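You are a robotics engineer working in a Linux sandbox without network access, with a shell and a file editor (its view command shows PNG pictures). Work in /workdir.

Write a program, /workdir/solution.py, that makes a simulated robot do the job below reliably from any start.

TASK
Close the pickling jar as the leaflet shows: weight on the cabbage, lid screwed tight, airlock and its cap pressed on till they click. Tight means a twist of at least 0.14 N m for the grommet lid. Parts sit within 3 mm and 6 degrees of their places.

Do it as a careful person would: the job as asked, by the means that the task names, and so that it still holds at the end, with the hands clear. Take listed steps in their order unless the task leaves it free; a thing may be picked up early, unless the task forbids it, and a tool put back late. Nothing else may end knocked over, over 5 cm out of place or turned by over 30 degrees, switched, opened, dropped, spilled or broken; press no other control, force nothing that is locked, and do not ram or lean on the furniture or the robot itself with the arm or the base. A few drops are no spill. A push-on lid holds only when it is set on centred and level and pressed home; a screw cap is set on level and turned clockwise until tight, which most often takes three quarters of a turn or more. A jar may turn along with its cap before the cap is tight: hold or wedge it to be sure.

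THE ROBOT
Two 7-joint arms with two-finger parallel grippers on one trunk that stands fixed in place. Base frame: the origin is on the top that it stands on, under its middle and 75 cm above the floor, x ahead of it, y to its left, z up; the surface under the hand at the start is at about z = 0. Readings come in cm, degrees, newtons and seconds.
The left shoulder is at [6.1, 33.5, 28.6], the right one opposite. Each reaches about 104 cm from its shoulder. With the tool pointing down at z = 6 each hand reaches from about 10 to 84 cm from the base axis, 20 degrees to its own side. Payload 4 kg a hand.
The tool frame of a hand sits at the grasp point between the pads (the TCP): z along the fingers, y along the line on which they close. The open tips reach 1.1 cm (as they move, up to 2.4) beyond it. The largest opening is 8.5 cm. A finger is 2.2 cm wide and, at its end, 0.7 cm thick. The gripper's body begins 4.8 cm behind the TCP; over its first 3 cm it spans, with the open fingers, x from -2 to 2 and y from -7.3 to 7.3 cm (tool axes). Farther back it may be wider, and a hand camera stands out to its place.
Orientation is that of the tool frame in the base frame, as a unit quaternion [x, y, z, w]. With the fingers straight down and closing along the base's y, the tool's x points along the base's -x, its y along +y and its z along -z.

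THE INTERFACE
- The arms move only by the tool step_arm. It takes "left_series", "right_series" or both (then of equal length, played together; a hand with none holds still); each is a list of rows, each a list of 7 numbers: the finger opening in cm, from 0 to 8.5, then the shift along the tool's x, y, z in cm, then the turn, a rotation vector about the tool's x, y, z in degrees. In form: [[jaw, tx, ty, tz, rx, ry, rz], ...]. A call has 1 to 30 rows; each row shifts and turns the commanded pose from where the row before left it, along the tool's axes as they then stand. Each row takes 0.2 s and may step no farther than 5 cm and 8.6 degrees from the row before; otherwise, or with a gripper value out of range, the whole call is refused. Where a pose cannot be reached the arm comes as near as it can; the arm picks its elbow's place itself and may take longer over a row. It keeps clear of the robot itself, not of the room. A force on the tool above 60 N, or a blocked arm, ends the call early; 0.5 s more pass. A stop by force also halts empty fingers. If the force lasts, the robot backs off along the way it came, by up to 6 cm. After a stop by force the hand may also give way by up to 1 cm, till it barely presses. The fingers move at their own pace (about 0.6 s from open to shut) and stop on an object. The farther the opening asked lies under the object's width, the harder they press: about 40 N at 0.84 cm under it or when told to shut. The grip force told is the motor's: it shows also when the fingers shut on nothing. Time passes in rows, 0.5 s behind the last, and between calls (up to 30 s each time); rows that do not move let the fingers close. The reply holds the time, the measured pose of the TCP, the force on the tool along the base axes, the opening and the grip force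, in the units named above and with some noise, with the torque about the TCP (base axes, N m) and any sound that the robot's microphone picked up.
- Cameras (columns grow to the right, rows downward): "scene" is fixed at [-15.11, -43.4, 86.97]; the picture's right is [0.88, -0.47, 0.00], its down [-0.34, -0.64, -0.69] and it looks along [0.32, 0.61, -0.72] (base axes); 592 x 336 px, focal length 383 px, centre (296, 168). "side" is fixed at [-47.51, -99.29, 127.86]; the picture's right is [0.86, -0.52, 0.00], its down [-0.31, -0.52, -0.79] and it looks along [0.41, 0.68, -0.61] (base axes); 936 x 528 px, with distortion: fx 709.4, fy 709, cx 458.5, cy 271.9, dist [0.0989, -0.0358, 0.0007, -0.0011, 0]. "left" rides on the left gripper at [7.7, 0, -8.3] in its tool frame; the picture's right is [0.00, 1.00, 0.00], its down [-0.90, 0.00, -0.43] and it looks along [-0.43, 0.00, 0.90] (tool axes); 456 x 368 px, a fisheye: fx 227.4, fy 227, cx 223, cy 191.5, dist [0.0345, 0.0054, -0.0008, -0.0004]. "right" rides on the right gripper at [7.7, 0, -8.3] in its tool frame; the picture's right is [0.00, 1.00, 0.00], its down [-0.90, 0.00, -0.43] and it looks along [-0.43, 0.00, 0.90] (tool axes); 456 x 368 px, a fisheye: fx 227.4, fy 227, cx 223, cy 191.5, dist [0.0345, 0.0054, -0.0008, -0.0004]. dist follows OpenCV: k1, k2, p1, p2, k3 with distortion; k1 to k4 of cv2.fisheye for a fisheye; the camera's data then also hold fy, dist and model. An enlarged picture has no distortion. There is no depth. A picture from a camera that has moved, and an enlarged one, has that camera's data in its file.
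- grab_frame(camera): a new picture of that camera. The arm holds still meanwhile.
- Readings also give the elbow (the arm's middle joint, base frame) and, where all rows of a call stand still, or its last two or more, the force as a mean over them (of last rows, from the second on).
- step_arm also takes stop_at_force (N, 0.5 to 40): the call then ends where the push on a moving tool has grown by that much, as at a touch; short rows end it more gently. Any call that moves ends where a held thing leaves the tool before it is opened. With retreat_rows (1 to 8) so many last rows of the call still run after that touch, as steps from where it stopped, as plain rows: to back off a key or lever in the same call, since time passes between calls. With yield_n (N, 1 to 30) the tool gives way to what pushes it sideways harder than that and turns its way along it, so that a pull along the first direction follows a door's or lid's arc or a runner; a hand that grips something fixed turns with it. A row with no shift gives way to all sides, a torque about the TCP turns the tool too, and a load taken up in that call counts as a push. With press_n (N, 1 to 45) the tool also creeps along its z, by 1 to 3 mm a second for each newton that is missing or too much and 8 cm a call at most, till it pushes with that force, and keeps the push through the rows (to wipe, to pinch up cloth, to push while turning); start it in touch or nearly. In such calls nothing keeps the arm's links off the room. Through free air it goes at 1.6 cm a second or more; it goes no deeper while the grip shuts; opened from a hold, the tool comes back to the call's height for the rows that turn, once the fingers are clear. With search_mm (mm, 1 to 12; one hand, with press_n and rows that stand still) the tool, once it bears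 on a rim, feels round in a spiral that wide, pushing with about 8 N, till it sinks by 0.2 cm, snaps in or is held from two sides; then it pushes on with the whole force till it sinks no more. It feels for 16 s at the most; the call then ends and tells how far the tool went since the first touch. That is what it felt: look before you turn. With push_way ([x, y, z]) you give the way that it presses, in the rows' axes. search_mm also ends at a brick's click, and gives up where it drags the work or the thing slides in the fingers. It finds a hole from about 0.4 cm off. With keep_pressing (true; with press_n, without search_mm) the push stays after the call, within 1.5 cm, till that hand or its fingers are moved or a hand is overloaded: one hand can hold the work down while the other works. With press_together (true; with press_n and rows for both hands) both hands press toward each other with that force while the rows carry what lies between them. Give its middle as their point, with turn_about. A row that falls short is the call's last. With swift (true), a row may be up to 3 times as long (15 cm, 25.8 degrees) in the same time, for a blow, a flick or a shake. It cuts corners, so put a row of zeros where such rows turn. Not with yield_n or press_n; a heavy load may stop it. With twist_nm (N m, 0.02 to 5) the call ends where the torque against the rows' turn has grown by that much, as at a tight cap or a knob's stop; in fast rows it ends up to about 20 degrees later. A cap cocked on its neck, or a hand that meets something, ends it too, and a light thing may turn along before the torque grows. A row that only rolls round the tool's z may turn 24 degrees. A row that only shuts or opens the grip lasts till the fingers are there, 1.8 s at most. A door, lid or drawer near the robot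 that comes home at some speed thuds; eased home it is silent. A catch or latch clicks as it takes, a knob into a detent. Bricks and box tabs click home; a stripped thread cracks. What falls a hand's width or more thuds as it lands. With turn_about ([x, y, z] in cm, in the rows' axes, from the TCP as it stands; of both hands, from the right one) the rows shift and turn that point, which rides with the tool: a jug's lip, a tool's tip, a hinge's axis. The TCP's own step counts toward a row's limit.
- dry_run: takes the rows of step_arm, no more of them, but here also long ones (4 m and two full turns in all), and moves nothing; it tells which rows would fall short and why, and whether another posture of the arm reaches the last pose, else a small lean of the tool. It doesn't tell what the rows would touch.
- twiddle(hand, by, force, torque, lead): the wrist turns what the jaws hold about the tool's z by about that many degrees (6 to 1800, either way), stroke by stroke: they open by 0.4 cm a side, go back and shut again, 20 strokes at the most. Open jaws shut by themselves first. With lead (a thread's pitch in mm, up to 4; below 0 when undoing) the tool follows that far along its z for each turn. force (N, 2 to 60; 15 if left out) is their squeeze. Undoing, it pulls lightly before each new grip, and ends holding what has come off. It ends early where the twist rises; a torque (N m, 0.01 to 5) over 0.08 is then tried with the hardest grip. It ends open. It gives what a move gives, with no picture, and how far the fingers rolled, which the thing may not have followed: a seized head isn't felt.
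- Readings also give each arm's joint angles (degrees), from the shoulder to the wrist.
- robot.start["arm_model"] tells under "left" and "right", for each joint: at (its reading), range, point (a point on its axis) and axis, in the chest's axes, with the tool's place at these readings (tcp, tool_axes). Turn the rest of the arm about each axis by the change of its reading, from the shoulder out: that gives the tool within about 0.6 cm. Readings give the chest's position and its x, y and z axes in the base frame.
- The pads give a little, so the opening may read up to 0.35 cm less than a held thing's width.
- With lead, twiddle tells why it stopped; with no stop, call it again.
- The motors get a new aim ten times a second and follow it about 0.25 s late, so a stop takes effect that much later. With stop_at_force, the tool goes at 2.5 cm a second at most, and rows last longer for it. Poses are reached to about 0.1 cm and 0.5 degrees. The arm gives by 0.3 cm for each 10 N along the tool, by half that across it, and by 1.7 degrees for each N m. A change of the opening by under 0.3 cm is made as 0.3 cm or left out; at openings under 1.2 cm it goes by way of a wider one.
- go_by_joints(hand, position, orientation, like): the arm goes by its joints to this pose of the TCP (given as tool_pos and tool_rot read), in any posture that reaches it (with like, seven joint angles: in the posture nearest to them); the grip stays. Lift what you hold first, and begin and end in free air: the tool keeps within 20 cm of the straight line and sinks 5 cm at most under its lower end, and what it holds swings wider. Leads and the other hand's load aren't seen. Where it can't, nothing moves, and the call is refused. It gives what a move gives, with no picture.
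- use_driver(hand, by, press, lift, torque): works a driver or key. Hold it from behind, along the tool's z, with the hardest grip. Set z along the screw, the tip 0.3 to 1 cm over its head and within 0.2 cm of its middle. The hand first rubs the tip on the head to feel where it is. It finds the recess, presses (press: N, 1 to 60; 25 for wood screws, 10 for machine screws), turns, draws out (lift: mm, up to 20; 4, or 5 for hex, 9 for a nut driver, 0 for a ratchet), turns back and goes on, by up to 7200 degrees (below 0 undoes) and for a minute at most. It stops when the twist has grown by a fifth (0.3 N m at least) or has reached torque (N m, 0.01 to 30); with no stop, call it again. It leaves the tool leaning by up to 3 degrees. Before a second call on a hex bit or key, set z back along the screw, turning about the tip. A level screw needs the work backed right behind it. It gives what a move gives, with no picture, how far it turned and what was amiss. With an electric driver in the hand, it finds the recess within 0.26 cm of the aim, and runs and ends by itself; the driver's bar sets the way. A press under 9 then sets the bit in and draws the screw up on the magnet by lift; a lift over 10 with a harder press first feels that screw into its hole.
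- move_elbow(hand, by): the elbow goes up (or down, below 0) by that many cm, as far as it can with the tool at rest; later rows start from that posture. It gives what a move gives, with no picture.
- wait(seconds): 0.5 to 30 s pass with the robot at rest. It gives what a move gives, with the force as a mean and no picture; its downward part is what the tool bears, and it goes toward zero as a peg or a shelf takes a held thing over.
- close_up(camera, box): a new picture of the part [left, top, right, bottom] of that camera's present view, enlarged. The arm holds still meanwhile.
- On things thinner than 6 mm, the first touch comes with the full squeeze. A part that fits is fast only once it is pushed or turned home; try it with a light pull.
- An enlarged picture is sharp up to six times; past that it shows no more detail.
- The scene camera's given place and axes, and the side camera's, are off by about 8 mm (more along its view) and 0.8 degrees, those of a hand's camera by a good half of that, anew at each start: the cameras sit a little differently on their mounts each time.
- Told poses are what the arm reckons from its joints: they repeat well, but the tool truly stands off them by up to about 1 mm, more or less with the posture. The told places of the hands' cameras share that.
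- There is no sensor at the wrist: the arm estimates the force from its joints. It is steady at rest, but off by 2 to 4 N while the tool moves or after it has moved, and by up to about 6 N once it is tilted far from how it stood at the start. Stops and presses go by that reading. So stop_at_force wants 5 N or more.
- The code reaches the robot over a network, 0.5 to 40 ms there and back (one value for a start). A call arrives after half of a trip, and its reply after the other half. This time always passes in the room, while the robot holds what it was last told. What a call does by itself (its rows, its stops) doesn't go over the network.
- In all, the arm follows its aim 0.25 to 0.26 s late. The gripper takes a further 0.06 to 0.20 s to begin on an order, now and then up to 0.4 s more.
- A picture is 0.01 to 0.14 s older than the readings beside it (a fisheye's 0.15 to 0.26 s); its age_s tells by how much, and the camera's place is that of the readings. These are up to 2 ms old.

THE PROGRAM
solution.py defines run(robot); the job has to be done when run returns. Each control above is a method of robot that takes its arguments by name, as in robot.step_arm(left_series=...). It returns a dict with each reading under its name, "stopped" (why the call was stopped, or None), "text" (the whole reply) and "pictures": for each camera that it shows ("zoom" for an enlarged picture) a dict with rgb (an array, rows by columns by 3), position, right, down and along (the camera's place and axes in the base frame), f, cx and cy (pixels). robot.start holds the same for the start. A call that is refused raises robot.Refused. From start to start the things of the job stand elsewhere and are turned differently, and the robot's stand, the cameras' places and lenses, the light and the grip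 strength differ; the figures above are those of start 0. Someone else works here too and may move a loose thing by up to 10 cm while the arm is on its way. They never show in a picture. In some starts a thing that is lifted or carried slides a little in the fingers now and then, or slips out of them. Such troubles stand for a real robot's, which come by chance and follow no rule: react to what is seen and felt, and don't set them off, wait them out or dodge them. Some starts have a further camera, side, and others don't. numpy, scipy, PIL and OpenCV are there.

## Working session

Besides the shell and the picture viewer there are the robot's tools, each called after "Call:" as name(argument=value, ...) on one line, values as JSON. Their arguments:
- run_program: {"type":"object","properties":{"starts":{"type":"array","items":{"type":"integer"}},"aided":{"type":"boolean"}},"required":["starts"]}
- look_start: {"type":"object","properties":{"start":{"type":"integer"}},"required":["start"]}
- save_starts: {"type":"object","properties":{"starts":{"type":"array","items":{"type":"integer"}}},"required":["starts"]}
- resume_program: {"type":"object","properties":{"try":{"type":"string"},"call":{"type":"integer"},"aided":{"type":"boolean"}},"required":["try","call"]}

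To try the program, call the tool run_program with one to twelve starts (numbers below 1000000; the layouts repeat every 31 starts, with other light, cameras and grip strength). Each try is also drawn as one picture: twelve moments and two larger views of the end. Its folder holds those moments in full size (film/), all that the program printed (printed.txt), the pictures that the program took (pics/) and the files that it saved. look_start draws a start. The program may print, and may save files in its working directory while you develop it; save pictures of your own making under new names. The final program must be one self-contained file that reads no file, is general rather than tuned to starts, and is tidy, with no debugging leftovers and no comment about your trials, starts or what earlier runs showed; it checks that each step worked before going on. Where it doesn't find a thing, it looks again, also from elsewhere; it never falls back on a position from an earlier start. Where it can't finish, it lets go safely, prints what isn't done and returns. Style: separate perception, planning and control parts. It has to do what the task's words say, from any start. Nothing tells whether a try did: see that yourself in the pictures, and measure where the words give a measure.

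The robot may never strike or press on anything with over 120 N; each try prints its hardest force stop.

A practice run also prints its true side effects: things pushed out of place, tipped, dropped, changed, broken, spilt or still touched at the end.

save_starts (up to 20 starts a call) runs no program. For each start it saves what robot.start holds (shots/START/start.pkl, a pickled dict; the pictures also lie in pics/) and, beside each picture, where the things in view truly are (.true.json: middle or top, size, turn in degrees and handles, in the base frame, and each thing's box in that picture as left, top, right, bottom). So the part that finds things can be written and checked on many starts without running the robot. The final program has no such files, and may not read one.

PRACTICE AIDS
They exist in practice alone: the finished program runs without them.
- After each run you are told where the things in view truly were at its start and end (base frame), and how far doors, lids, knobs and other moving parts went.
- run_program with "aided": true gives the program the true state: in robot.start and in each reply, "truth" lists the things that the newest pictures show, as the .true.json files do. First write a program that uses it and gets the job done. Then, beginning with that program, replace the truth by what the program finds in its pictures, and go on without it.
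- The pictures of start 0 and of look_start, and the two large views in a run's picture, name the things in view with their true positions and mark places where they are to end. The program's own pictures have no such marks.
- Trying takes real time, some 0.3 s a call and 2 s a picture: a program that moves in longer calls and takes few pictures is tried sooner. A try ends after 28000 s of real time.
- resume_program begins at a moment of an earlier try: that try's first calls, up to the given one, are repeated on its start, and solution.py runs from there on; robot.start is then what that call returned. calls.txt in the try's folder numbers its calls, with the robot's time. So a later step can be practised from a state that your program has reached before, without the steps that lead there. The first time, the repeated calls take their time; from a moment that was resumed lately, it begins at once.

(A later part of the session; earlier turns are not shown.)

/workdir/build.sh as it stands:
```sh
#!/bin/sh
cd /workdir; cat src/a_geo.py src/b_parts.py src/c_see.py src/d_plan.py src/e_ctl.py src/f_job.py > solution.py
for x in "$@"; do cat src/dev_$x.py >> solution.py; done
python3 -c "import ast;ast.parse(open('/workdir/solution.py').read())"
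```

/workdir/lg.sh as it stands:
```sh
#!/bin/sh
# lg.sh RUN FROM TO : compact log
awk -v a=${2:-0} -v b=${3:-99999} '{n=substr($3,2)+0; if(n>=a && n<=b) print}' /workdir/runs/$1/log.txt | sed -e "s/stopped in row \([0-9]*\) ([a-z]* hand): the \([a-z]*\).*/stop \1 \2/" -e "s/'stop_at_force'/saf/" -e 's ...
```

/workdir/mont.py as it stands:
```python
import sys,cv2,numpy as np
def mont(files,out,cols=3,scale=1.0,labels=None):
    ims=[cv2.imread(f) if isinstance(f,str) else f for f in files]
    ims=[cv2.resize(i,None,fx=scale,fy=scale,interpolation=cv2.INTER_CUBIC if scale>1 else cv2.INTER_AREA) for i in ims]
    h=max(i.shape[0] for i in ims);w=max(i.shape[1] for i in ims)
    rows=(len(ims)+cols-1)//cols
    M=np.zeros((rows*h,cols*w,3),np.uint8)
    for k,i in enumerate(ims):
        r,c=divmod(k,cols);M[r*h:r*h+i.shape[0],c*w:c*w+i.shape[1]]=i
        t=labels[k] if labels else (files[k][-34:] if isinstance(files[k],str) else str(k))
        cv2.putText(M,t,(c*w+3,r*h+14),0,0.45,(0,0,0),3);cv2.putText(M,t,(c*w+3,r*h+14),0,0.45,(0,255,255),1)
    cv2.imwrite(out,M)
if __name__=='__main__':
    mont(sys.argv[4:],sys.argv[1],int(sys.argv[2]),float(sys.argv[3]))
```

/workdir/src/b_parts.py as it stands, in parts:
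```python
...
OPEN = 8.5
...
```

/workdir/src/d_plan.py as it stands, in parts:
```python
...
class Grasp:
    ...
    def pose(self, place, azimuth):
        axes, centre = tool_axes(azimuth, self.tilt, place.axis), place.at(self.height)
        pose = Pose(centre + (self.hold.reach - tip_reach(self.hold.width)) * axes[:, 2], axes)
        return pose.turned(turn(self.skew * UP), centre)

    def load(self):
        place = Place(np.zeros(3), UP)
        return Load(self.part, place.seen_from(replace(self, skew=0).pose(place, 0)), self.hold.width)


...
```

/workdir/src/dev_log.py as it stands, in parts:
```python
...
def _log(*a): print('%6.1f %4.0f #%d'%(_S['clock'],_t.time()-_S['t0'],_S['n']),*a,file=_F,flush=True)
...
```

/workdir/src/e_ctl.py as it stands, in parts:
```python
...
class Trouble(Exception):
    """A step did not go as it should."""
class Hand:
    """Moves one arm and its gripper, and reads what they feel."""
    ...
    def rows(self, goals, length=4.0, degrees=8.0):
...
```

```bash
cd /workdir && ./lg.sh 040_start74 0 999 175 | grep -v "move err"; python3 mont.py v/m.png 5 0.55 runs/040_start74/fit*cap*
```

```text
 545.9 643 #4 fit see vent cap q1.00 s0.98 [25.13 -9.73 3.1 ] t180.0 err [0.03 0.07 0. ] true tilt 180 r [52, 10, -4, 75, 1, 95, 124]
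 561.4 656 #9 fit see lid q1.00 s0.96 [21.9 -2.91 13.32] t0.1 err [-0. -0.01 0.02] true tilt 0 offjar [0. 0.] r [76, 9, 2, 89, 0, 82, -119]
 561.4 657 #10 fit see float bell q1.00 s0.93 [21.88 -2.87 18.12] t0.5 err [-0.03 -0.05 0.02] true tilt 0 offjar [0. 0.1] r [76, 9, 2, 89, 0, 82, -119]
 561.4 657 #10 checked float bell [-0.03 0.06 0. ]
 561.4 657 #10 STEP vent cap
 561.4 663 #10 pickups vent cap deliveries 6s []
 561.4 668 #10 pickups vent cap turn over 6s [('right', 4.3, 135, 0, 12.4), ('right', 4.3, 135, 0, 12.9), ('right', 4.3, 135, 0, 14.0)]
 582.4 686 #16 fit see vent cap q1.00 s0.92 [25.18 -9.78 3.11] t179.9 err [0.08 0.02 0.01] true tilt 180 r [8, 29, -1, 124, -43, 62, -26]
 587.6 692 #19 step 13 {saf: 6.0} [25.89, -10.55, 3.92] F [0.5, 0.8, 2.1] T 0.13 w 6.32 
 589.0 694 #20 grip right vent cap 4.29 [ 25.89 -10.56 3.92]
 604.7 723 #26 step 22 {saf: 6.0} [26.56, 13.24, 4.21] F [2.0, -1.1, 0.9] T 0.23 w 4.29 ['stop 22 force
 605.7 725 #27 step 2 {saf: 6.0} [26.56, 13.26, 4.2] F [1.4, -2.0, 4.2] T 0.24 w 4.29 
 620.4 739 #35 fit see vent cap q1.00 s0.91 [27.3 13.24 3.22] t89.1 err [ 0.1 0.05 -0.06] true tilt 90 r [55, 36, -1, 88, 1, 55, -12]
 620.4 742 #35 pickups vent cap deliveries 3s [('right', 4.3, 73, 0, 5.8), ('right', 4.3, 81, 0, 6.0), ('right', 4.3, 90, 0, 6.1)]
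 633.5 753 #42 fit see vent cap q1.00 s0.92 [27.29 13.24 3.22] t89.1 err [ 0.09 0.04 -0.06] true tilt 90 r [55, 44, -1, 77, -14, 69, -49]
 638.7 758 #45 step 12 {saf: 6.0} [29.39, 13.4, 4.59] F [0.9, 0.8, 2.0] T 0.1 w 6.29 
 640.0 760 #46 grip right vent cap 4.29 [29.4 13.42 4.61]
 642.8 765 #50 fit held vent cap q0.98 s0.85 [25.28 8.24 5.27] t90.6 err [-0.02 0.05 -0.04] true tilt 90 r [53, 44, -2, 92, -14, 55, -44]
 646.8 771 #52 REFUSED go_by_joints it found no way there; nothing moved
 654.3 783 #53 swing with load True
 661.5 794 #54 swing with load True
 661.5 794 #54 swing with load True
 664.9 800 #58 fit see lid q1.00 s0.79 [22.05 -2.96 13.29] t0.1 err [ 0.15 -0.07 -0.01] true tilt 0 offjar [0. 0.] r [-13, 51, -1, 133, 132, -72, 2]
 669.0 808 #62 fit held vent cap q0.97 s0.86 [22.31 -3.24 25.1 ] t2.3 err [ 0.08 -0.01 -0.1 ] true tilt 0 offjar [ 0.3 -0.3] r [-1, 30, -8, 130, 119, -80, -21]
 671.3 812 #65 fit held vent cap q0.98 s0.86 [22.13 -2.95 25.07] t0.5 err [ 0.03 0.05 -0.13] true tilt 3 offjar [ 0.2 -0.1] r [-1, 32, -9, 130, 118, -80, -19]
 671.3 813 #66 fit see lid q0.00 s0.00 [22.05 -2.96 13.32] t0.0 err [ 0.15 -0.06 0.02] true tilt 0 offjar [0. 0.] r [-1, 32, -9, 130, 118, -80, -19]
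 675.3 819 #68 step 14 {saf: 6.0} [22.56, -3.9, 24.58] F [1.6, 1.3, 3.9] T 0.4 w 4.29 ['stop 12 force
 676.5 821 #69 step 5 {saf: 6.0} [22.57, -3.88, 24.57] F [1.4, 1.5, 3.4] T 0.32 w 4.29 ['stop 3 force
 678.3 825 #70 step 6 {'press_n': 12} [22.59, -3.9, 24.51] F [0.7, 2.4, 11.1] T 0.3 w 4.29 
 680.0 831 #71 step 6 {'press_n': 18} [22.54, -3.88, 24.45] F [1.0, 1.1, 16.6] T 0.21 w 4.29 
 681.7 836 #72 step 6 {'press_n': 24} [22.52, -3.89, 24.19] F [1.9, 0.7, 22.1] T 0.18 w 4.24 
 681.7 836 #72 let go vent cap off -0.35 [-0.1 0.06] tilt 0.9
 684.7 844 #73 step 12 {'press_n': 3} [22.57, -3.88, 24.25] F [-0.2, 2.7, 3.0] T 0.27 w 4.24 
 700.7 859 #81 fit see lid q1.00 s0.86 [21.98 -2.89 13.31] t0.3 err [0.09 0.01 0.01] true tilt 0 offjar [0. 0.] r [71, 2, 8, 95, 0, 84, -17]
 700.7 859 #82 fit see vent cap q1.00 s0.92 [21.98 -2.92 22.34] t0.0 err [-0.02 -0.02 -0.06] true tilt 0 offjar [0.1 0. ] r [71, 2, 8, 95, 0, 84, -17]
 700.7 860 #82 checked vent cap [-0. -0.02 0. ]
 700.7 860 #82 PRESS_HOME
 700.7 860 #82 from_above 0s [('right', 0, 0, 0.3), ('right', 0, 0, 0.4), ('right', 0, 0, 0.4)]
 713.3 873 #88 fit see lid q1.00 s0.96 [21.94 -2.86 13.31] t0.1 err [0.04 0.04 0.01] true tilt 0 offjar [0. 0.] r [54, 11, 0, 103, 0, 66, 125]
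 720.3 880 #91 step 22 {saf: 6.0} [21.93, -2.75, 26.83] F [0.6, 0.2, 2.3] T 0.02 w 0.0 ['stop 21 force
 721.5 882 #92 step 3 {saf: 6.0} [21.95, -2.8, 26.83] F [1.2, 0.4, 2.0] T -0.02 w 0.0 ['stop 3 force
 723.2 885 #93 step 6 {'press_n': 20} [21.95, -2.72, 26.79] F [-0.2, -1.6, 20.0] T 0.02 w 0.0 
 725.0 888 #94 step 6 {'press_n': 30} [21.94, -2.75, 26.67] F [-2.3, -3.9, 31.3] T 0.01 w 0.0 ['heard: snap']
 728.1 894 #95 step 12 {'press_n': 3} [21.94, -2.76, 26.7] F [0.8, -0.1, 3.6] T 0.0 w 0.0 
 739.5 907 #102 fit see lid q1.00 s0.85 [22.01 -2.89 13.31] t0.3 err [0.11 0.02 0.01] true tilt 0 offjar [0. 0.] r [59, 2, -4, 94, 0, 84, -18]
 739.5 907 #103 fit see vent cap q1.00 s0.91 [22. -2.88 22.33] t0.1 err [0.1 0.02 0.03] true tilt 0 offjar [0. 0.] r [59, 2, -4, 94, 0, 84, -18]
 739.5 907 #103 checked vent cap [-0.01 0. 0. ]
```

View /workdir/v/m.png

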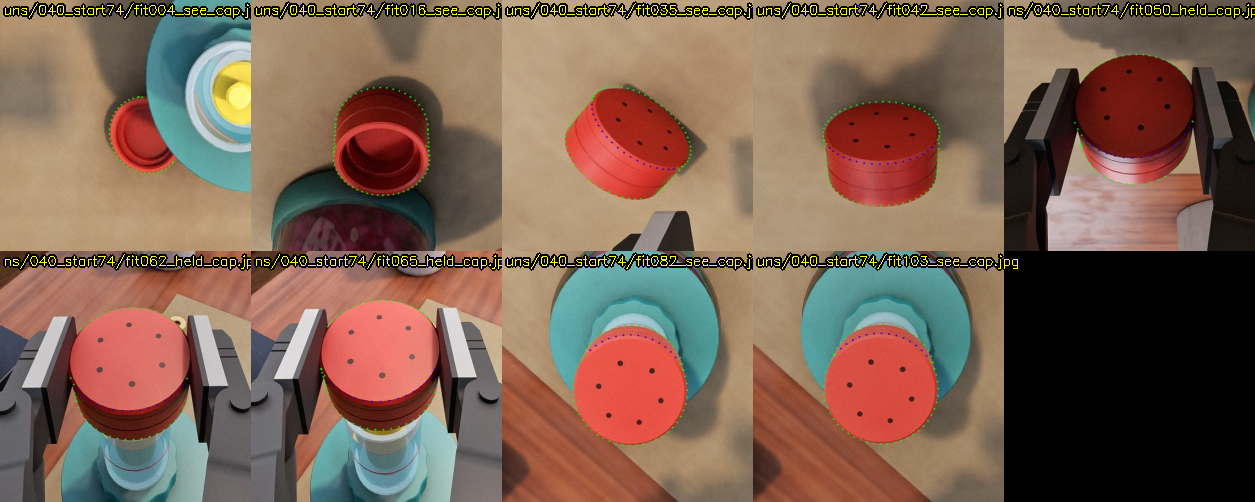

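```bash
cd /workdir && cat > src/dev_drop.py <<'EOF'

# ---- dev: let go of each part once in mid-carry
_D=set();_rr=Hand.run_rows;_rng=np.random.default_rng()
def _drop(s,rows,**o):
    if s.load and not o and len(rows)>=9 and s.load.part not in _D and s.load.part not in _S['job'].seated and s.tries>=1:
        p=s.load.part;_D.add(p);k=int(_rng.integers(len(rows)//3,len(rows)));s.jaw=min(s.width+1.2,OPEN);s.load=None
        _rr(s,rows[:k]+[[s.jaw,*r[1:]] for r in rows[k:k+3]]);_log('DROPPED',p.name,s.pose.origin)
        raise Trouble('dropped '+p.name)
    return _rr(s,rows,**o)
Hand.run_rows=_drop
EOF
./build.sh log drop
cat > sm.sh <<'EOF'
#!/bin/sh
# sm.sh RUNPREFIX : troubles and notable lines of each run
for d in /workdir/runs/$1*; do echo "== $(basename $d) $(tail -1 $d/printed.txt | cut -c1-60)"; grep -h "TROUBLE\|DROPPED\|CRASH\|RECENTRE\|PRESS_HOME\|leant\|rakes\|turn over\|enter failed" $d/log.txt | grep -v "TROUBLE dropped" | sed -e 's/  */ /g' | cut -d' ' -f4- | cut -c1-${2:-110}; done
EOF
chmod +x sm.sh
```

```text
(no output)
```

Call:
run_program(starts=[78,79,80,81,93,94], aided=true)

```text
start 78: the program ran to its end; ended at 809 s after 387 calls; force stops 0; side effects: pk lid was dropped, not set down; pk weight was dropped, not set down; picture: runs/041_start78/film.png
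truly, at the start (base frame, cm): pickling jar middle [22.1, -11.7, 7.8], turned -90.0 degrees; pickle weight middle [32.1, -25.3, 2.9], turned 144.0 degrees; float bell middle [8.6, -23.3, 1.0], turned -90.0 degrees; grommet lid middle [24.9, 6.3, 2.9], turned -168.0 degrees; airlock cup middle [27.5, 25.7, 1.8], turned -81.0 degrees; vent cap middle [18.6, -30.9, 2.1], turned -21.0 degrees; masa ball middle [59.1, 13.9, 3.3]; masa ball middle [50.1, 14.9, 3.3]; bean jug middle [47.0, -42.1, 4.3], turned -90.0 degrees; pickling leaflet middle [53.5, -12.6, 13.3], turned -90.0 degrees; pastry board middle [57.0, 25.0, 0.8], turned 180.0 degrees; pastry dough middle [57.1, 29.0, 3.3]; rolling pin middle [74.0, 26.0, 2.8], turned -90.0 degrees; nutcracker lever middle [40.8, 45.0, 19.6], turned to -95.0 degrees (shut -95.0, open 0.0); candle middle [88.0, 15.0, 5.5], turned 180.0 degrees; dough bowl middle [84.0, -10.0, 3.8], turned 180.0 degrees
truly, at the end (base frame, cm): pickling jar middle [21.8, -11.8, 7.8], turned -93.0 degrees; pickle weight middle [21.6, -11.9, 12.1], turned -59.0 degrees; float bell middle [8.6, -23.3, 1.0], turned -90.0 degrees; grommet lid middle [21.8, -11.8, 15.1], turned -63.0 degrees; airlock cup middle [21.5, 36.8, 1.7], turned -86.0 degrees; vent cap middle [18.6, -30.9, 2.1], turned -21.0 degrees; cherry stoner plunger middle [27.0, 64.0, 18.7], slid to -0.0 (shut 0.0, open 3.4); nutcracker lever middle [40.8, 45.0, 19.6], turned to -95.0 degrees (shut -95.0, open 0.0); masa ball middle [50.1, 14.9, 3.3]; masa ball middle [59.1, 13.9, 3.3]; pastry dough middle [57.1, 29.0, 3.3]; pickling leaflet middle [53.5, -12.6, 13.3], turned -90.0 degrees; pastry board middle [57.0, 25.0, 0.8], turned 180.0 degrees; pickling board middle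 [25.6, -10.6, 2.1], turned -90.0 degrees
truly, parts that move: nutcracker lever turns from -95 (shut) to 0 (open) degrees: -95 at the start, -95 to -95 on the way, -95 at the end; cherry stoner plunger slides from 0 (shut) to 34 (open) mm: -0 at the start, -0 to -0 on the way, -0 at the end
Trouble: the fingers did not close on the weight
Trouble: the weight is not quite where it was seen
Trouble: dropped weight
Trouble: the lid did not come to sit in its place
Trouble: dropped lid
Trouble: dropped airlock cup
Trouble: the airlock cup is out of the fingers' reach
Trouble: the airlock cup is out of the fingers' reach
Trouble: the airlock cup is out of the fingers' reach
Trouble: the airlock cup is out of the fingers' reach
Trouble: the airlock cup is out of the fingers' reach
Trouble: the airlock cup is out of the fingers' reach
Trouble: the airlock cup is out of the fingers' reach
Trouble: the airlock cup is out of the fingers' reach
Trouble: the airlock cup is out of the fingers' reach
Trouble: the airlock cup is out of the fingers' reach
Trouble: the airlock cup is out of the fingers' reach
Not done: press the airlock cup on; put the float bell in; press the vent cap on

start 79: the program ran to its end; ended at 1 s after 2 calls; force stops 0; side effects: none; picture: runs/041_start79/film.png
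truly, at the start (base frame, cm): pickling jar middle [22.0, -38.0, 7.8], turned -90.0 degrees; pickle weight middle [32.9, -55.3, 2.9], turned 179.0 degrees; float bell middle [16.2, -25.7, 3.7], turned -18.0 degrees; grommet lid middle [27.0, -21.0, 2.9], turned -18.0 degrees; airlock cup middle [19.1, -11.1, 2.8], turned 88.0 degrees; vent cap middle [11.0, -56.5, 1.8], turned 108.0 degrees; masa ball middle [50.1, -10.1, 3.3]; masa ball middle [59.1, -11.1, 3.3]; pastry dough middle [57.0, 4.0, 3.3]; nutcracker lever middle [40.8, 20.0, 19.6], turned to -95.0 degrees (shut -95.0, open 0.0); pastry board middle [57.0, 0.0, 0.8], turned 180.0 degrees; pickling leaflet middle [53.3, -37.6, 13.3], turned -87.0 degrees; bean jug middle [47.0, -67.1, 4.3], turned -90.0 degrees; scrap cup middle [55.0, 19.5, 3.0], turned 180.0 degrees; rolling pin middle [74.0, 1.0, 2.8], turned -90.0 degrees; pickling board middle [25.5, -37.0, 2.1], turned -90.0 degrees
truly, at the end (base frame, cm): pickling jar middle [22.0, -38.0, 7.8], turned -90.0 degrees; pickle weight middle [32.9, -55.3, 2.9], turned 179.0 degrees; float bell middle [16.2, -25.7, 3.7], turned -18.0 degrees; grommet lid middle [27.0, -21.0, 2.9], turned -18.0 degrees; airlock cup middle [19.1, -11.1, 2.8], turned 88.0 degrees; vent cap middle [11.0, -56.5, 1.8], turned 108.0 degrees; pickling leaflet middle [53.3, -37.6, 13.3], turned -87.0 degrees; nutcracker lever middle [40.8, 20.0, 19.6], turned to -95.0 degrees (shut -95.0, open 0.0); masa ball middle [50.1, -10.1, 3.3]; bean jug middle [47.0, -67.1, 4.3], turned -90.0 degrees; masa ball middle [59.1, -11.1, 3.3]; pickling board middle [25.5, -37.0, 2.1], turned -90.0 degrees; pastry dough middle [57.0, 4.0, 3.3]; pastry board middle [57.0, 0.0, 0.8],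 turned 180.0 degrees; butter churn crank middle [72.0, 23.1, 23.7], turned to -0.0 degrees (shut 0.0, open 360.0)
truly, parts that move: nutcracker lever turns from -95 (shut) to 0 (open) degrees: -95 at the start, -95 to -95 on the way, -95 at the end; butter churn crank turns from 0 (shut) to 360 (open) degrees: -0 at the start, -0 to -0 on the way, -0 at the end
Not done: find the parts; put the weight on the cabbage; screw the lid on tight; press the airlock cup on; put the float bell in; press the vent cap on

start 80: the program ran to its end; ended at 1277 s after 792 calls; force stops 0; side effects: pk lid was dropped, not set down; pk weight was dropped, not set down; picture: runs/041_start80/film.png
truly, at the start (base frame, cm): pickling jar middle [22.0, 2.0, 7.8], turned -90.0 degrees; pickle weight middle [34.8, 10.2, 2.9], turned -39.0 degrees; float bell middle [17.9, 10.4, 3.7], turned 80.0 degrees; grommet lid middle [29.2, 23.8, 2.9], turned 81.0 degrees; airlock cup middle [20.5, 18.4, 2.8], turned -174.0 degrees; vent cap middle [22.5, -21.4, 2.1], turned 30.0 degrees; pickling leaflet middle [50.5, 3.0, 13.3], turned -90.0 degrees; nutcracker lever middle [40.8, 60.0, 19.6], turned to -95.0 degrees (shut -95.0, open 0.0); masa ball middle [50.1, 29.9, 3.3]; pickling board middle [25.5, 3.0, 2.1], turned -90.0 degrees; bean jug middle [47.0, -27.1, 4.3], turned -90.0 degrees; masa ball middle [59.1, 28.9, 3.3]
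truly, at the end (base frame, cm): pickling jar middle [22.0, 2.1, 7.8], turned -95.0 degrees; pickle weight middle [22.0, 2.1, 12.1], turned -33.0 degrees; float bell middle [22.0, 1.9, 20.7], turned 133.0 degrees; grommet lid middle [22.0, 2.1, 15.1], turned -122.0 degrees; airlock cup middle [22.0, 2.1, 18.7], turned 93.0 degrees; vent cap middle [24.4, -27.7, 1.0], turned 19.0 degrees; cherry stoner plunger middle [27.0, 79.0, 18.7], slid to -0.0 (shut 0.0, open 3.4); nutcracker lever middle [40.8, 60.0, 19.6], turned to -95.0 degrees (shut -95.0, open 0.0); pickling board middle [25.5, 3.0, 2.1], turned -90.0 degrees
truly, parts that move: nutcracker lever turns from -95 (shut) to 0 (open) degrees: -95 at the start, -95 to -95 on the way, -95 at the end; cherry stoner plunger slides from 0 (shut) to 34 (open) mm: -0 at the start, -0 to -0 on the way, -0 at the end
Trouble: dropped weight
Trouble: dropped lid
Trouble: dropped airlock cup
Trouble: the arm cannot bring the airlock cup to the jar
Trouble: dropped float bell
Trouble: the fingers did not close on the float bell
Trouble: the float bell is not where it was
Trouble: the float bell is not where it was
Trouble: the float bell is not where it was
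Trouble: the float bell is not where it was
Trouble: not to be seen: float bell
Trouble: the float bell is out of the fingers' reach
Trouble: the arm cannot bring the float bell to the jar
Trouble: the float bell does not sit in its place
Trouble: the float bell is out of the fingers' reach
Trouble: the float bell is out of the fingers' reach
Not done: put the float bell in; press the vent cap on

start 81: the program ran to its end; ended at 742 s after 455 calls; force stops 0; side effects: pk weight was dropped, not set down; pk lid was dropped, not set down; picture: runs/041_start81/film.png
truly, at the start (base frame, cm): pickling jar middle [22.0, -38.0, 7.8], turned -90.0 degrees; pickle weight middle [33.5, -48.1, 2.9], turned -107.0 degrees; float bell middle [20.3, -58.5, 3.7], turned -97.0 degrees; grommet lid middle [28.1, -22.1, 2.9], turned 95.0 degrees; airlock cup middle [24.8, -13.4, 2.8], turned 176.0 degrees; vent cap middle [21.4, -51.1, 2.1], turned 61.0 degrees; nutcracker lever middle [40.8, 20.0, 19.6], turned to -95.0 degrees (shut -95.0, open 0.0); pickling leaflet middle [50.5, -37.0, 13.3], turned -90.0 degrees; masa ball middle [50.1, -10.1, 3.3]; pastry dough middle [57.0, 4.0, 3.3]; bean jug middle [47.0, -67.1, 4.3], turned -90.0 degrees; butter churn crank middle [72.0, 23.1, 23.7], turned to -0.0 degrees (shut 0.0, open 360.0); masa ball middle [59.1, -11.1, 3.3]; pastry board middle [57.0, 0.0, 0.8], turned 180.0 degrees; pickling board middle [25.5, -37.0, 2.1], turned -90.0 degrees; scrap cup middle [55.0, 19.5, 3.0], turned 180.0 degrees
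truly, at the end (base frame, cm): pickling jar middle [22.0, -38.0, 7.8], turned -90.0 degrees; pickle weight middle [21.9, -38.0, 12.1], turned -33.0 degrees; float bell middle [20.3, -58.5, 3.7], turned -97.0 degrees; grommet lid middle [9.6, -42.7, 2.1], turned 50.0 degrees; airlock cup middle [24.8, -13.4, 2.8], turned 176.0 degrees; vent cap middle [21.4, -51.1, 2.1], turned 61.0 degrees; pickling board middle [25.5, -37.0, 2.1], turned -90.0 degrees; cherry stoner plunger middle [27.0, 39.0, 18.7], slid to -0.0 (shut 0.0, open 3.4)
truly, parts that move: nutcracker lever turns from -95 (shut) to 0 (open) degrees: -95 at the start, -95 to -95 on the way, -95 at the end; butter churn crank turns from 0 (shut) to 360 (open) degrees: -0 at the start, -0 to -0 on the way, -0 at the end; cherry stoner plunger slides from 0 (shut) to 34 (open) mm: -0 at the start, -0 to -0 on the way, -0 at the end
Trouble: dropped weight
Trouble: dropped lid
Trouble: the lid is not quite where it was seen
Trouble: the lid is not quite where it was seen
Trouble: the lid is not where it was
Trouble: the lid is not quite where it was seen
Trouble: the lid is not where it was
Trouble: the lid is not where it was
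Trouble: the lid is not quite where it was seen
Trouble: the lid is not where it was
Trouble: the lid is not quite where it was seen
Trouble: the lid is not where it was
Trouble: the lid is not where it was
Not done: screw the lid on tight; press the airlock cup on; put the float bell in; press the vent cap on

start 93: the program ran to its end; ended at 1234 s after 939 calls; force stops 0; side effects: pk weight was dropped, not set down; pk lid was dropped, not set down; picture: runs/041_start93/film.png
truly, at the start (base frame, cm): pickling jar middle [22.0, 2.0, 7.8], turned -90.0 degrees; pickle weight middle [35.1, 20.9, 2.9], turned 92.0 degrees; float bell middle [12.7, 4.8, 3.7], turned -115.0 degrees; grommet lid middle [23.8, 18.2, 2.9], turned -10.0 degrees; airlock cup middle [12.6, 16.4, 2.8], turned -85.0 degrees; vent cap middle [22.2, -21.1, 2.1], turned 43.0 degrees; nutcracker lever middle [40.8, 60.0, 19.6], turned to -95.0 degrees (shut -95.0, open 0.0); pastry dough middle [57.1, 44.0, 3.3]; masa ball middle [50.1, 29.9, 3.3]; pastry board middle [57.0, 40.0, 0.8], turned 180.0 degrees; pickling leaflet middle [50.5, 3.0, 13.3], turned -90.0 degrees; scrap cup middle [55.0, 59.5, 3.0], turned 180.0 degrees; butter churn crank middle [72.0, 63.1, 23.7], turned to -0.0 degrees (shut 0.0, open 360.0); masa ball middle [59.1, 28.9, 3.3]; nutcracker middle [28.5, 60.0, 3.4], turned -90.0 degrees; walnut middle [48.8, 68.9, 1.9], turned 1.0 degrees
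truly, at the end (base frame, cm): pickling jar middle [22.0, 2.0, 7.8], turned -90.0 degrees; pickle weight middle [22.0, 1.8, 12.1], turned -79.0 degrees; float bell middle [12.7, 4.8, 3.7], turned -115.0 degrees; grommet lid middle [32.5, 1.4, 2.9], turned -132.0 degrees; airlock cup middle [12.6, 16.4, 2.9], turned 7.0 degrees; vent cap middle [22.2, -21.1, 2.1], turned 43.0 degrees; cherry stoner plunger middle [27.0, 79.0, 18.7], slid to -0.0 (shut 0.0, open 3.4); pickling board middle [25.5, 3.0, 2.1], turned -90.0 degrees; nutcracker lever middle [40.8, 60.0, 19.6], turned to -95.0 degrees (shut -95.0, open 0.0); pickling leaflet middle [50.6, 3.0, 13.3], turned -90.0 degrees; masa ball middle [50.1, 29.9, 3.3]
truly, parts that move: nutcracker lever turns from -95 (shut) to 0 (open) degrees: -95 at the start, -95 to -95 on the way, -95 at the end; butter churn crank turns from 0 (shut) to 360 (open) degrees: -0 at the start, -0 to -0 on the way, -0 at the end; cherry stoner plunger slides from 0 (shut) to 34 (open) mm: -0 at the start, -0 to -0 on the way, -0 at the end
Trouble: dropped weight
Trouble: the weight is not quite where it was seen
Trouble: dropped lid
Trouble: the lid is not where it was
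Trouble: the lid is not where it was
Trouble: the lid is not where it was
Trouble: the lid is not where it was
Trouble: the lid is not where it was
Trouble: the fingers met something on the way to the lid
Trouble: the lid is not where it was
Trouble: the lid is not where it was
Trouble: the lid is not where it was
Trouble: the fingers met something on the way to the lid
Trouble: the lid is not where it was
Not done: screw the lid on tight; press the airlock cup on; put the float bell in; press the vent cap on

start 94: the program ran to its end; ended at 2034 s after 1003 calls; force stops 0; side effects: none; picture: runs/041_start94/film.png
truly, at the start (base frame, cm): pickling jar middle [26.7, -32.1, 7.8], turned -89.0 degrees; pickle weight middle [30.1, -45.1, 2.9], turned -103.0 degrees; float bell middle [22.6, -51.1, 3.7], turned 92.0 degrees; grommet lid middle [29.8, -19.1, 2.9], turned -131.0 degrees; airlock cup middle [19.2, -18.3, 2.8], turned -179.0 degrees; vent cap middle [29.0, -54.1, 2.1], turned -34.0 degrees; masa ball middle [55.1, -5.1, 3.3]; masa ball middle [64.1, -6.1, 3.3]; pastry dough middle [62.0, 9.0, 3.3]; pastry board middle [62.0, 5.0, 0.8], turned 180.0 degrees; nutcracker lever middle [45.8, 25.0, 19.6], turned to -95.0 degrees (shut -95.0, open 0.0); pickling leaflet middle [55.7, -32.4, 13.3], turned -89.0 degrees; bean jug middle [52.0, -62.1, 4.3], turned -90.0 degrees; rolling pin middle [79.0, 6.0, 2.8], turned -90.0 degrees; pickling board middle [30.2, -31.0, 2.1], turned -89.0 degrees; butter churn crank middle [77.0, 28.1, 23.7], turned to -0.0 degrees (shut 0.0, open 360.0)
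truly, at the end (base frame, cm): pickling jar middle [26.7, -32.1, 7.8], turned -89.0 degrees; pickle weight middle [26.8, -32.1, 12.1], turned -93.0 degrees; float bell middle [22.6, -51.1, 3.7], turned 92.0 degrees; grommet lid middle [14.3, -28.0, 1.8], turned -54.0 degrees; airlock cup middle [19.2, -18.3, 2.8], turned -179.0 degrees; vent cap middle [29.0, -54.1, 2.1], turned -34.0 degrees; pickling board middle [30.2, -31.0, 2.1], turned -89.0 degrees
truly, parts that move: nutcracker lever turns from -95 (shut) to 0 (open) degrees: -95 at the start, -95 to -95 on the way, -95 at the end; butter churn crank turns from 0 (shut) to 360 (open) degrees: -0 at the start, -0 to -0 on the way, -0 at the end; cherry stoner plunger slides from 0 (shut) to 34 (open) mm: -0 at the start, -0 to -0 on the way, -0 at the end
Trouble: dropped lid
Trouble: the lid is not where it was
Trouble: the lid is not where it was
Trouble: the lid is not where it was
Trouble: the lid is not where it was
Trouble: the lid is not where it was
Trouble: the lid is not where it was
Trouble: the lid is not where it was
Trouble: the lid is not where it was
Trouble: the lid is not where it was
Trouble: the lid is not where it was
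Trouble: the lid is not where it was
Not done: screw the lid on tight; press the airlock cup on; put the float bell in; press the vent cap on
```

```bash
cd /workdir
cut -c1-200 runs/041_start79/log.txt | head -20; for s in 78 80 81 93 94; do echo == $s; grep -A3 "DROPPED" runs/041_start$s/log.txt | grep "DROPPED\|fit" | sed -e 's/  */ /g' | cut -c1-150; done
```

```text
   0.0    0 #0 STEP prepare
   1.4    2 #2   REFUSED go_by_joints it found no way there; nothing moved
   1.4    2 #2 STEP leave
   1.4    2 #2 CRASH Traceback (most recent call last):
  File "solution.py", line 1429, in swing
    return self.call(self.robot.go_by_joints, hand=self.side, position=pose.origin.tolist(),
           ~~~~~~~~~^^^^^^^^^^^^^^^^^^^^^^^^^^^^^^^^^^^^^^^^^^^^^^^^^^^^^^^^^^^^^^^^^^^^^^^^
                     orientation=Rotation.from_matrix(pose.axes).as_quat().tolist(), like=joints.tolist())
                     ^^^^^^^^^^^^^^^^^^^^^^^^^^^^^^^^^^^^^^^^^^^^^^^^^^^^^^^^^^^^^^^^^^^^^^^^^^^^^^^^^^^^^
  File "solution.py", line 1310, in call
    self.reply, self.settled = control(**arguments), False
                               ~~~~~~~^^^^^^^^^^^^^
  File "solution.py", line 2021, in call
    try: a=getattr(s.r,n)(**k)
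           ~~~~~~~~~~~~~~^^^^^
    return self._answer()
           ~~~~~~~~~~~~^^
== 78
 236.0 220 #132 DROPPED weight [ 35.66 -14.02 19.15]
 259.2 239 #139 fit see weight q1.00 s0.90 [ 36.72 -15.53 1.1 ] t0.0 err [-0.08 -0.03 -0. ] true tilt 0 r [25, 1, -20, 85, 0, 94, 135]
 369.5 402 #211 DROPPED lid [12.27 -7.89 20.79]
 387.1 419 #217 fit see lid q0.98 s0.80 [12.29 -8.01 1.1 ] t0.1 err [-0.11 0.09 0. ] true tilt 0 r [53, 0, 8, 86, 0, 94, 135]
 556.8 659 #315 DROPPED airlock cup [25.54 17.12 16.04]
 563.3 666 #321 fit see airlock cup q0.99 s0.80 [25.92 37.11 1.78] t90.4 err [0.02 0.03 0.05] true tilt 90 r [47, 0, 2, 86, 0, 94, 136]
== 80
 123.0 130 #80 DROPPED weight [28.27 1.34 22.65]
 131.7 138 #86 fit see weight q1.00 s0.79 [29.4 8.69 1.1 ] t0.0 err [ 0. -0.11 -0. ] true tilt 0 r [56, 16, -3, 67, 1, 97, 121]
 202.7 216 #139 DROPPED lid [17.03 -7.38 18.64]
 211.2 224 #145 fit see lid q0.99 s0.77 [17.11 -7.66 1.1 ] t0.1 err [ 0.01 -0.16 -0. ] true tilt 0 r [56, 16, -3, 68, 1, 97, 121]
 379.9 484 #242 DROPPED airlock cup [27.53 -6.4 26.15]
 386.6 492 #248 fit see airlock cup q0.80 s0.47 [ 41.96 -18.38 2.5 ] t94.8 err [ 1.78 -2.5 -0.67] true tilt 91 r [56, 16, -3, 67, 1, 97, 121]
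 386.6 493 #249 fit see airlock cup q0.96 s0.82 [35.42 -8.73 2.98] t93.0 err [ 0.13 -0.14 -0.05] true tilt 91 r [56, 16, -3, 67, 1, 97, 121]
 561.1 714 #344 DROPPED float bell [21.4 -2.32 28.36]
 569.8 722 #350 fit see float bell q0.97 s0.67 [ 18.95 -19.8 2.17] t90.3 err [-0.01 -0.18 0.05] true tilt 88 r [55, 16, -4, 67, 1, 97, 121]
== 81
 158.7 166 #85 DROPPED weight [ 22.78 -29.29 24.71]
 170.0 177 #91 fit see weight q0.98 s0.79 [ 22.15 -29.14 1.1 ] t0.0 err [-0.15 -0.14 -0. ] true tilt 0 r [-15, -12, -3, 96, -1, 96, -168]
 245.9 267 #143 DROPPED lid [ 16.75 -42.91 24.4 ]
 258.6 279 #149 fit see lid q0.61 s0.44 [ 9.46 -42.95 1.13] t17.8 err [-0.69 -0.27 0.75] true tilt 165 r [-12, -12, -1, 96, 0, 96, -169]
 258.6 280 #150 fit see lid q0.16 s0.09 [ 16.55 -57.83 1.1 ] t0.0 err [ 6.95 -15.13 0.8 ] true tilt 165 r [-12, -12, -1, 96, 0, 96, -169]
== 93
 116.1 124 #77 DROPPED weight [26.98 -7.3 22.73]
 124.5 134 #83 fit see weight q1.00 s0.96 [33.81 -1.54 4.36] t137.7 err [-0.03 -0.23 0.13] true tilt 137 r [56, 15, -4, 68, 1, 97, 121]
 342.1 374 #203 DROPPED lid [29.39 -2.84 22.77]
 350.1 384 #209 fit see lid q0.62 s0.40 [32.66 0.92 1.1 ] t0.0 err [ 0.56 -0.58 0. ] true tilt 180 r [55, 15, -5, 68, 1, 97, 120]
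 350.1 385 #210 fit see lid q0.37 s0.27 [-0.45 -2.19 -0. ] t0.0 err [-32.55 -3.69 -1.1 ] true tilt 180 r [55, 15, -5, 68, 1, 97, 120]
== 94
 192.2 201 #116 DROPPED lid [ 22.91 -36.66 22.65]
 202.1 214 #122 fit see lid q0.63 s0.33 [ 14.14 -27.94 -0. ] t0.0 err [-0.16 0.06 -0. ] true tilt 178 r [71, -12, 52, 91, 9, 96, 161]
 202.1 215 #123 fit see lid q0.17 s0.12 [ 5.17 6.49 -0. ] t0.0 err [-9.13 34.49 -0. ] true tilt 178 r [71, -12, 52, 91, 9, 96, 161]
```

```bash
cd /workdir && f() { ls runs/041_start$1/fit*$2* | tail -$3 | head -$4; }; python3 mont.py v/m.png 5 0.55 $(f 81 lid 12 5) $(f 93 lid 30 5) $(f 94 lid 14 5)
```

```text
(no output)
```

```bash
cd /workdir; ls; wc -l src/*; tail -30 runs/041_start79/log.txt
```

```text
build.sh
cal.pkl
cam.py
dview.py
e1.py
e2.py
e3.py
ed.py
grid.py
kin.py
lg.sh
lib.py
mont.py
ov.py
p1.py
p2.py
p3.py
p4.py
pics
places.pkl
runs
shots
showlog.py
sm.sh
solution.py
solution_dev020.py
src
src_020
src_023
src_033
src_035
st0.py
start0
t1.py
t10.py
t11.py
t12.py
t13.py
t14.py
t15.py
t16.py
t17.py
t18.py
t19.py
t2.py
t20.py
t3.py
t4.py
t5.py
t6.py
t7.py
t8.py
t9.py
truth.py
v
xbase.py
   130 src/a_geo.py
   182 src/b_parts.py
   462 src/c_see.py
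   492 src/d_plan.py
    37 src/dev_data.py
    10 src/dev_drop.py
    73 src/dev_log.py
    19 src/dev_res.py
    26 src/dev_x1.py
    16 src/dev_x2.py
    15 src/dev_x3.py
     9 src/dev_x4.py
   197 src/e_ctl.py
   545 src/f_job.py
  2213 total
    self.claim(hand)
    ~~~~~~~~~~^^^^^^
  File "solution.py", line 1497, in claim
    (self.left if hand is self.right else self.right).park()
    ~~~~~~~~~~~~~~~~~~~~~~~~~~~~~~~~~~~~~~~~~~~~~~~~~~~~~~^^
  File "solution.py", line 1446, in park
    self.parked = self.go_high(spot) or (self.go_home() and self.go_high(spot))
                  ~~~~~~~~~~~~^^^^^^
  File "solution.py", line 1436, in go_high
    return followed is not None and self.swing(followed[1][0])
                                    ~~~~~~~~~~^^^^^^^^^^^^^^^^
  File "solution.py", line 2051, in g
    t=_t.time();r=f(s,*a,**k)
                  ~^^^^^^^^^^
  File "solution.py", line 1432, in swing
    return splits > 0 and self.can_swing(joints) and self.swing(halfway, splits - 1) and self.swing(joints, splits - 1)
                          ~~~~~~~~~~~~~~^^^^^^^^
  File "solution.py", line 1422, in can_swing
    return self.planner.swing_is_clear(self.arm, joints, self.width, self.load)
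           ~~~~~~~~~~~~~~~~~~~~~~~~~~~^^^^^^^^^^^^^^^^^^^^^^^^^^^^^^^^^^^^^^^^^
  File "solution.py", line 1266, in swing_is_clear
    return self.bench.clearance(placed_balls(poses, body_balls(width, load))) > 0.5
           ~~~~~~~~~~~~~~~~~~~~^^^^^^^^^^^^^^^^^^^^^^^^^^^^^^^^^^^^^^^^^^^^^^
  File "solution.py", line 926, in clearance
    gaps = self.fixture_distance(points)
  File "solution.py", line 911, in fixture_distance
    across, along, height = self.board.inner(points).T
                            ^^^^^^^^^^^^^^^^
AttributeError: 'NoneType' object has no attribute 'inner'
```

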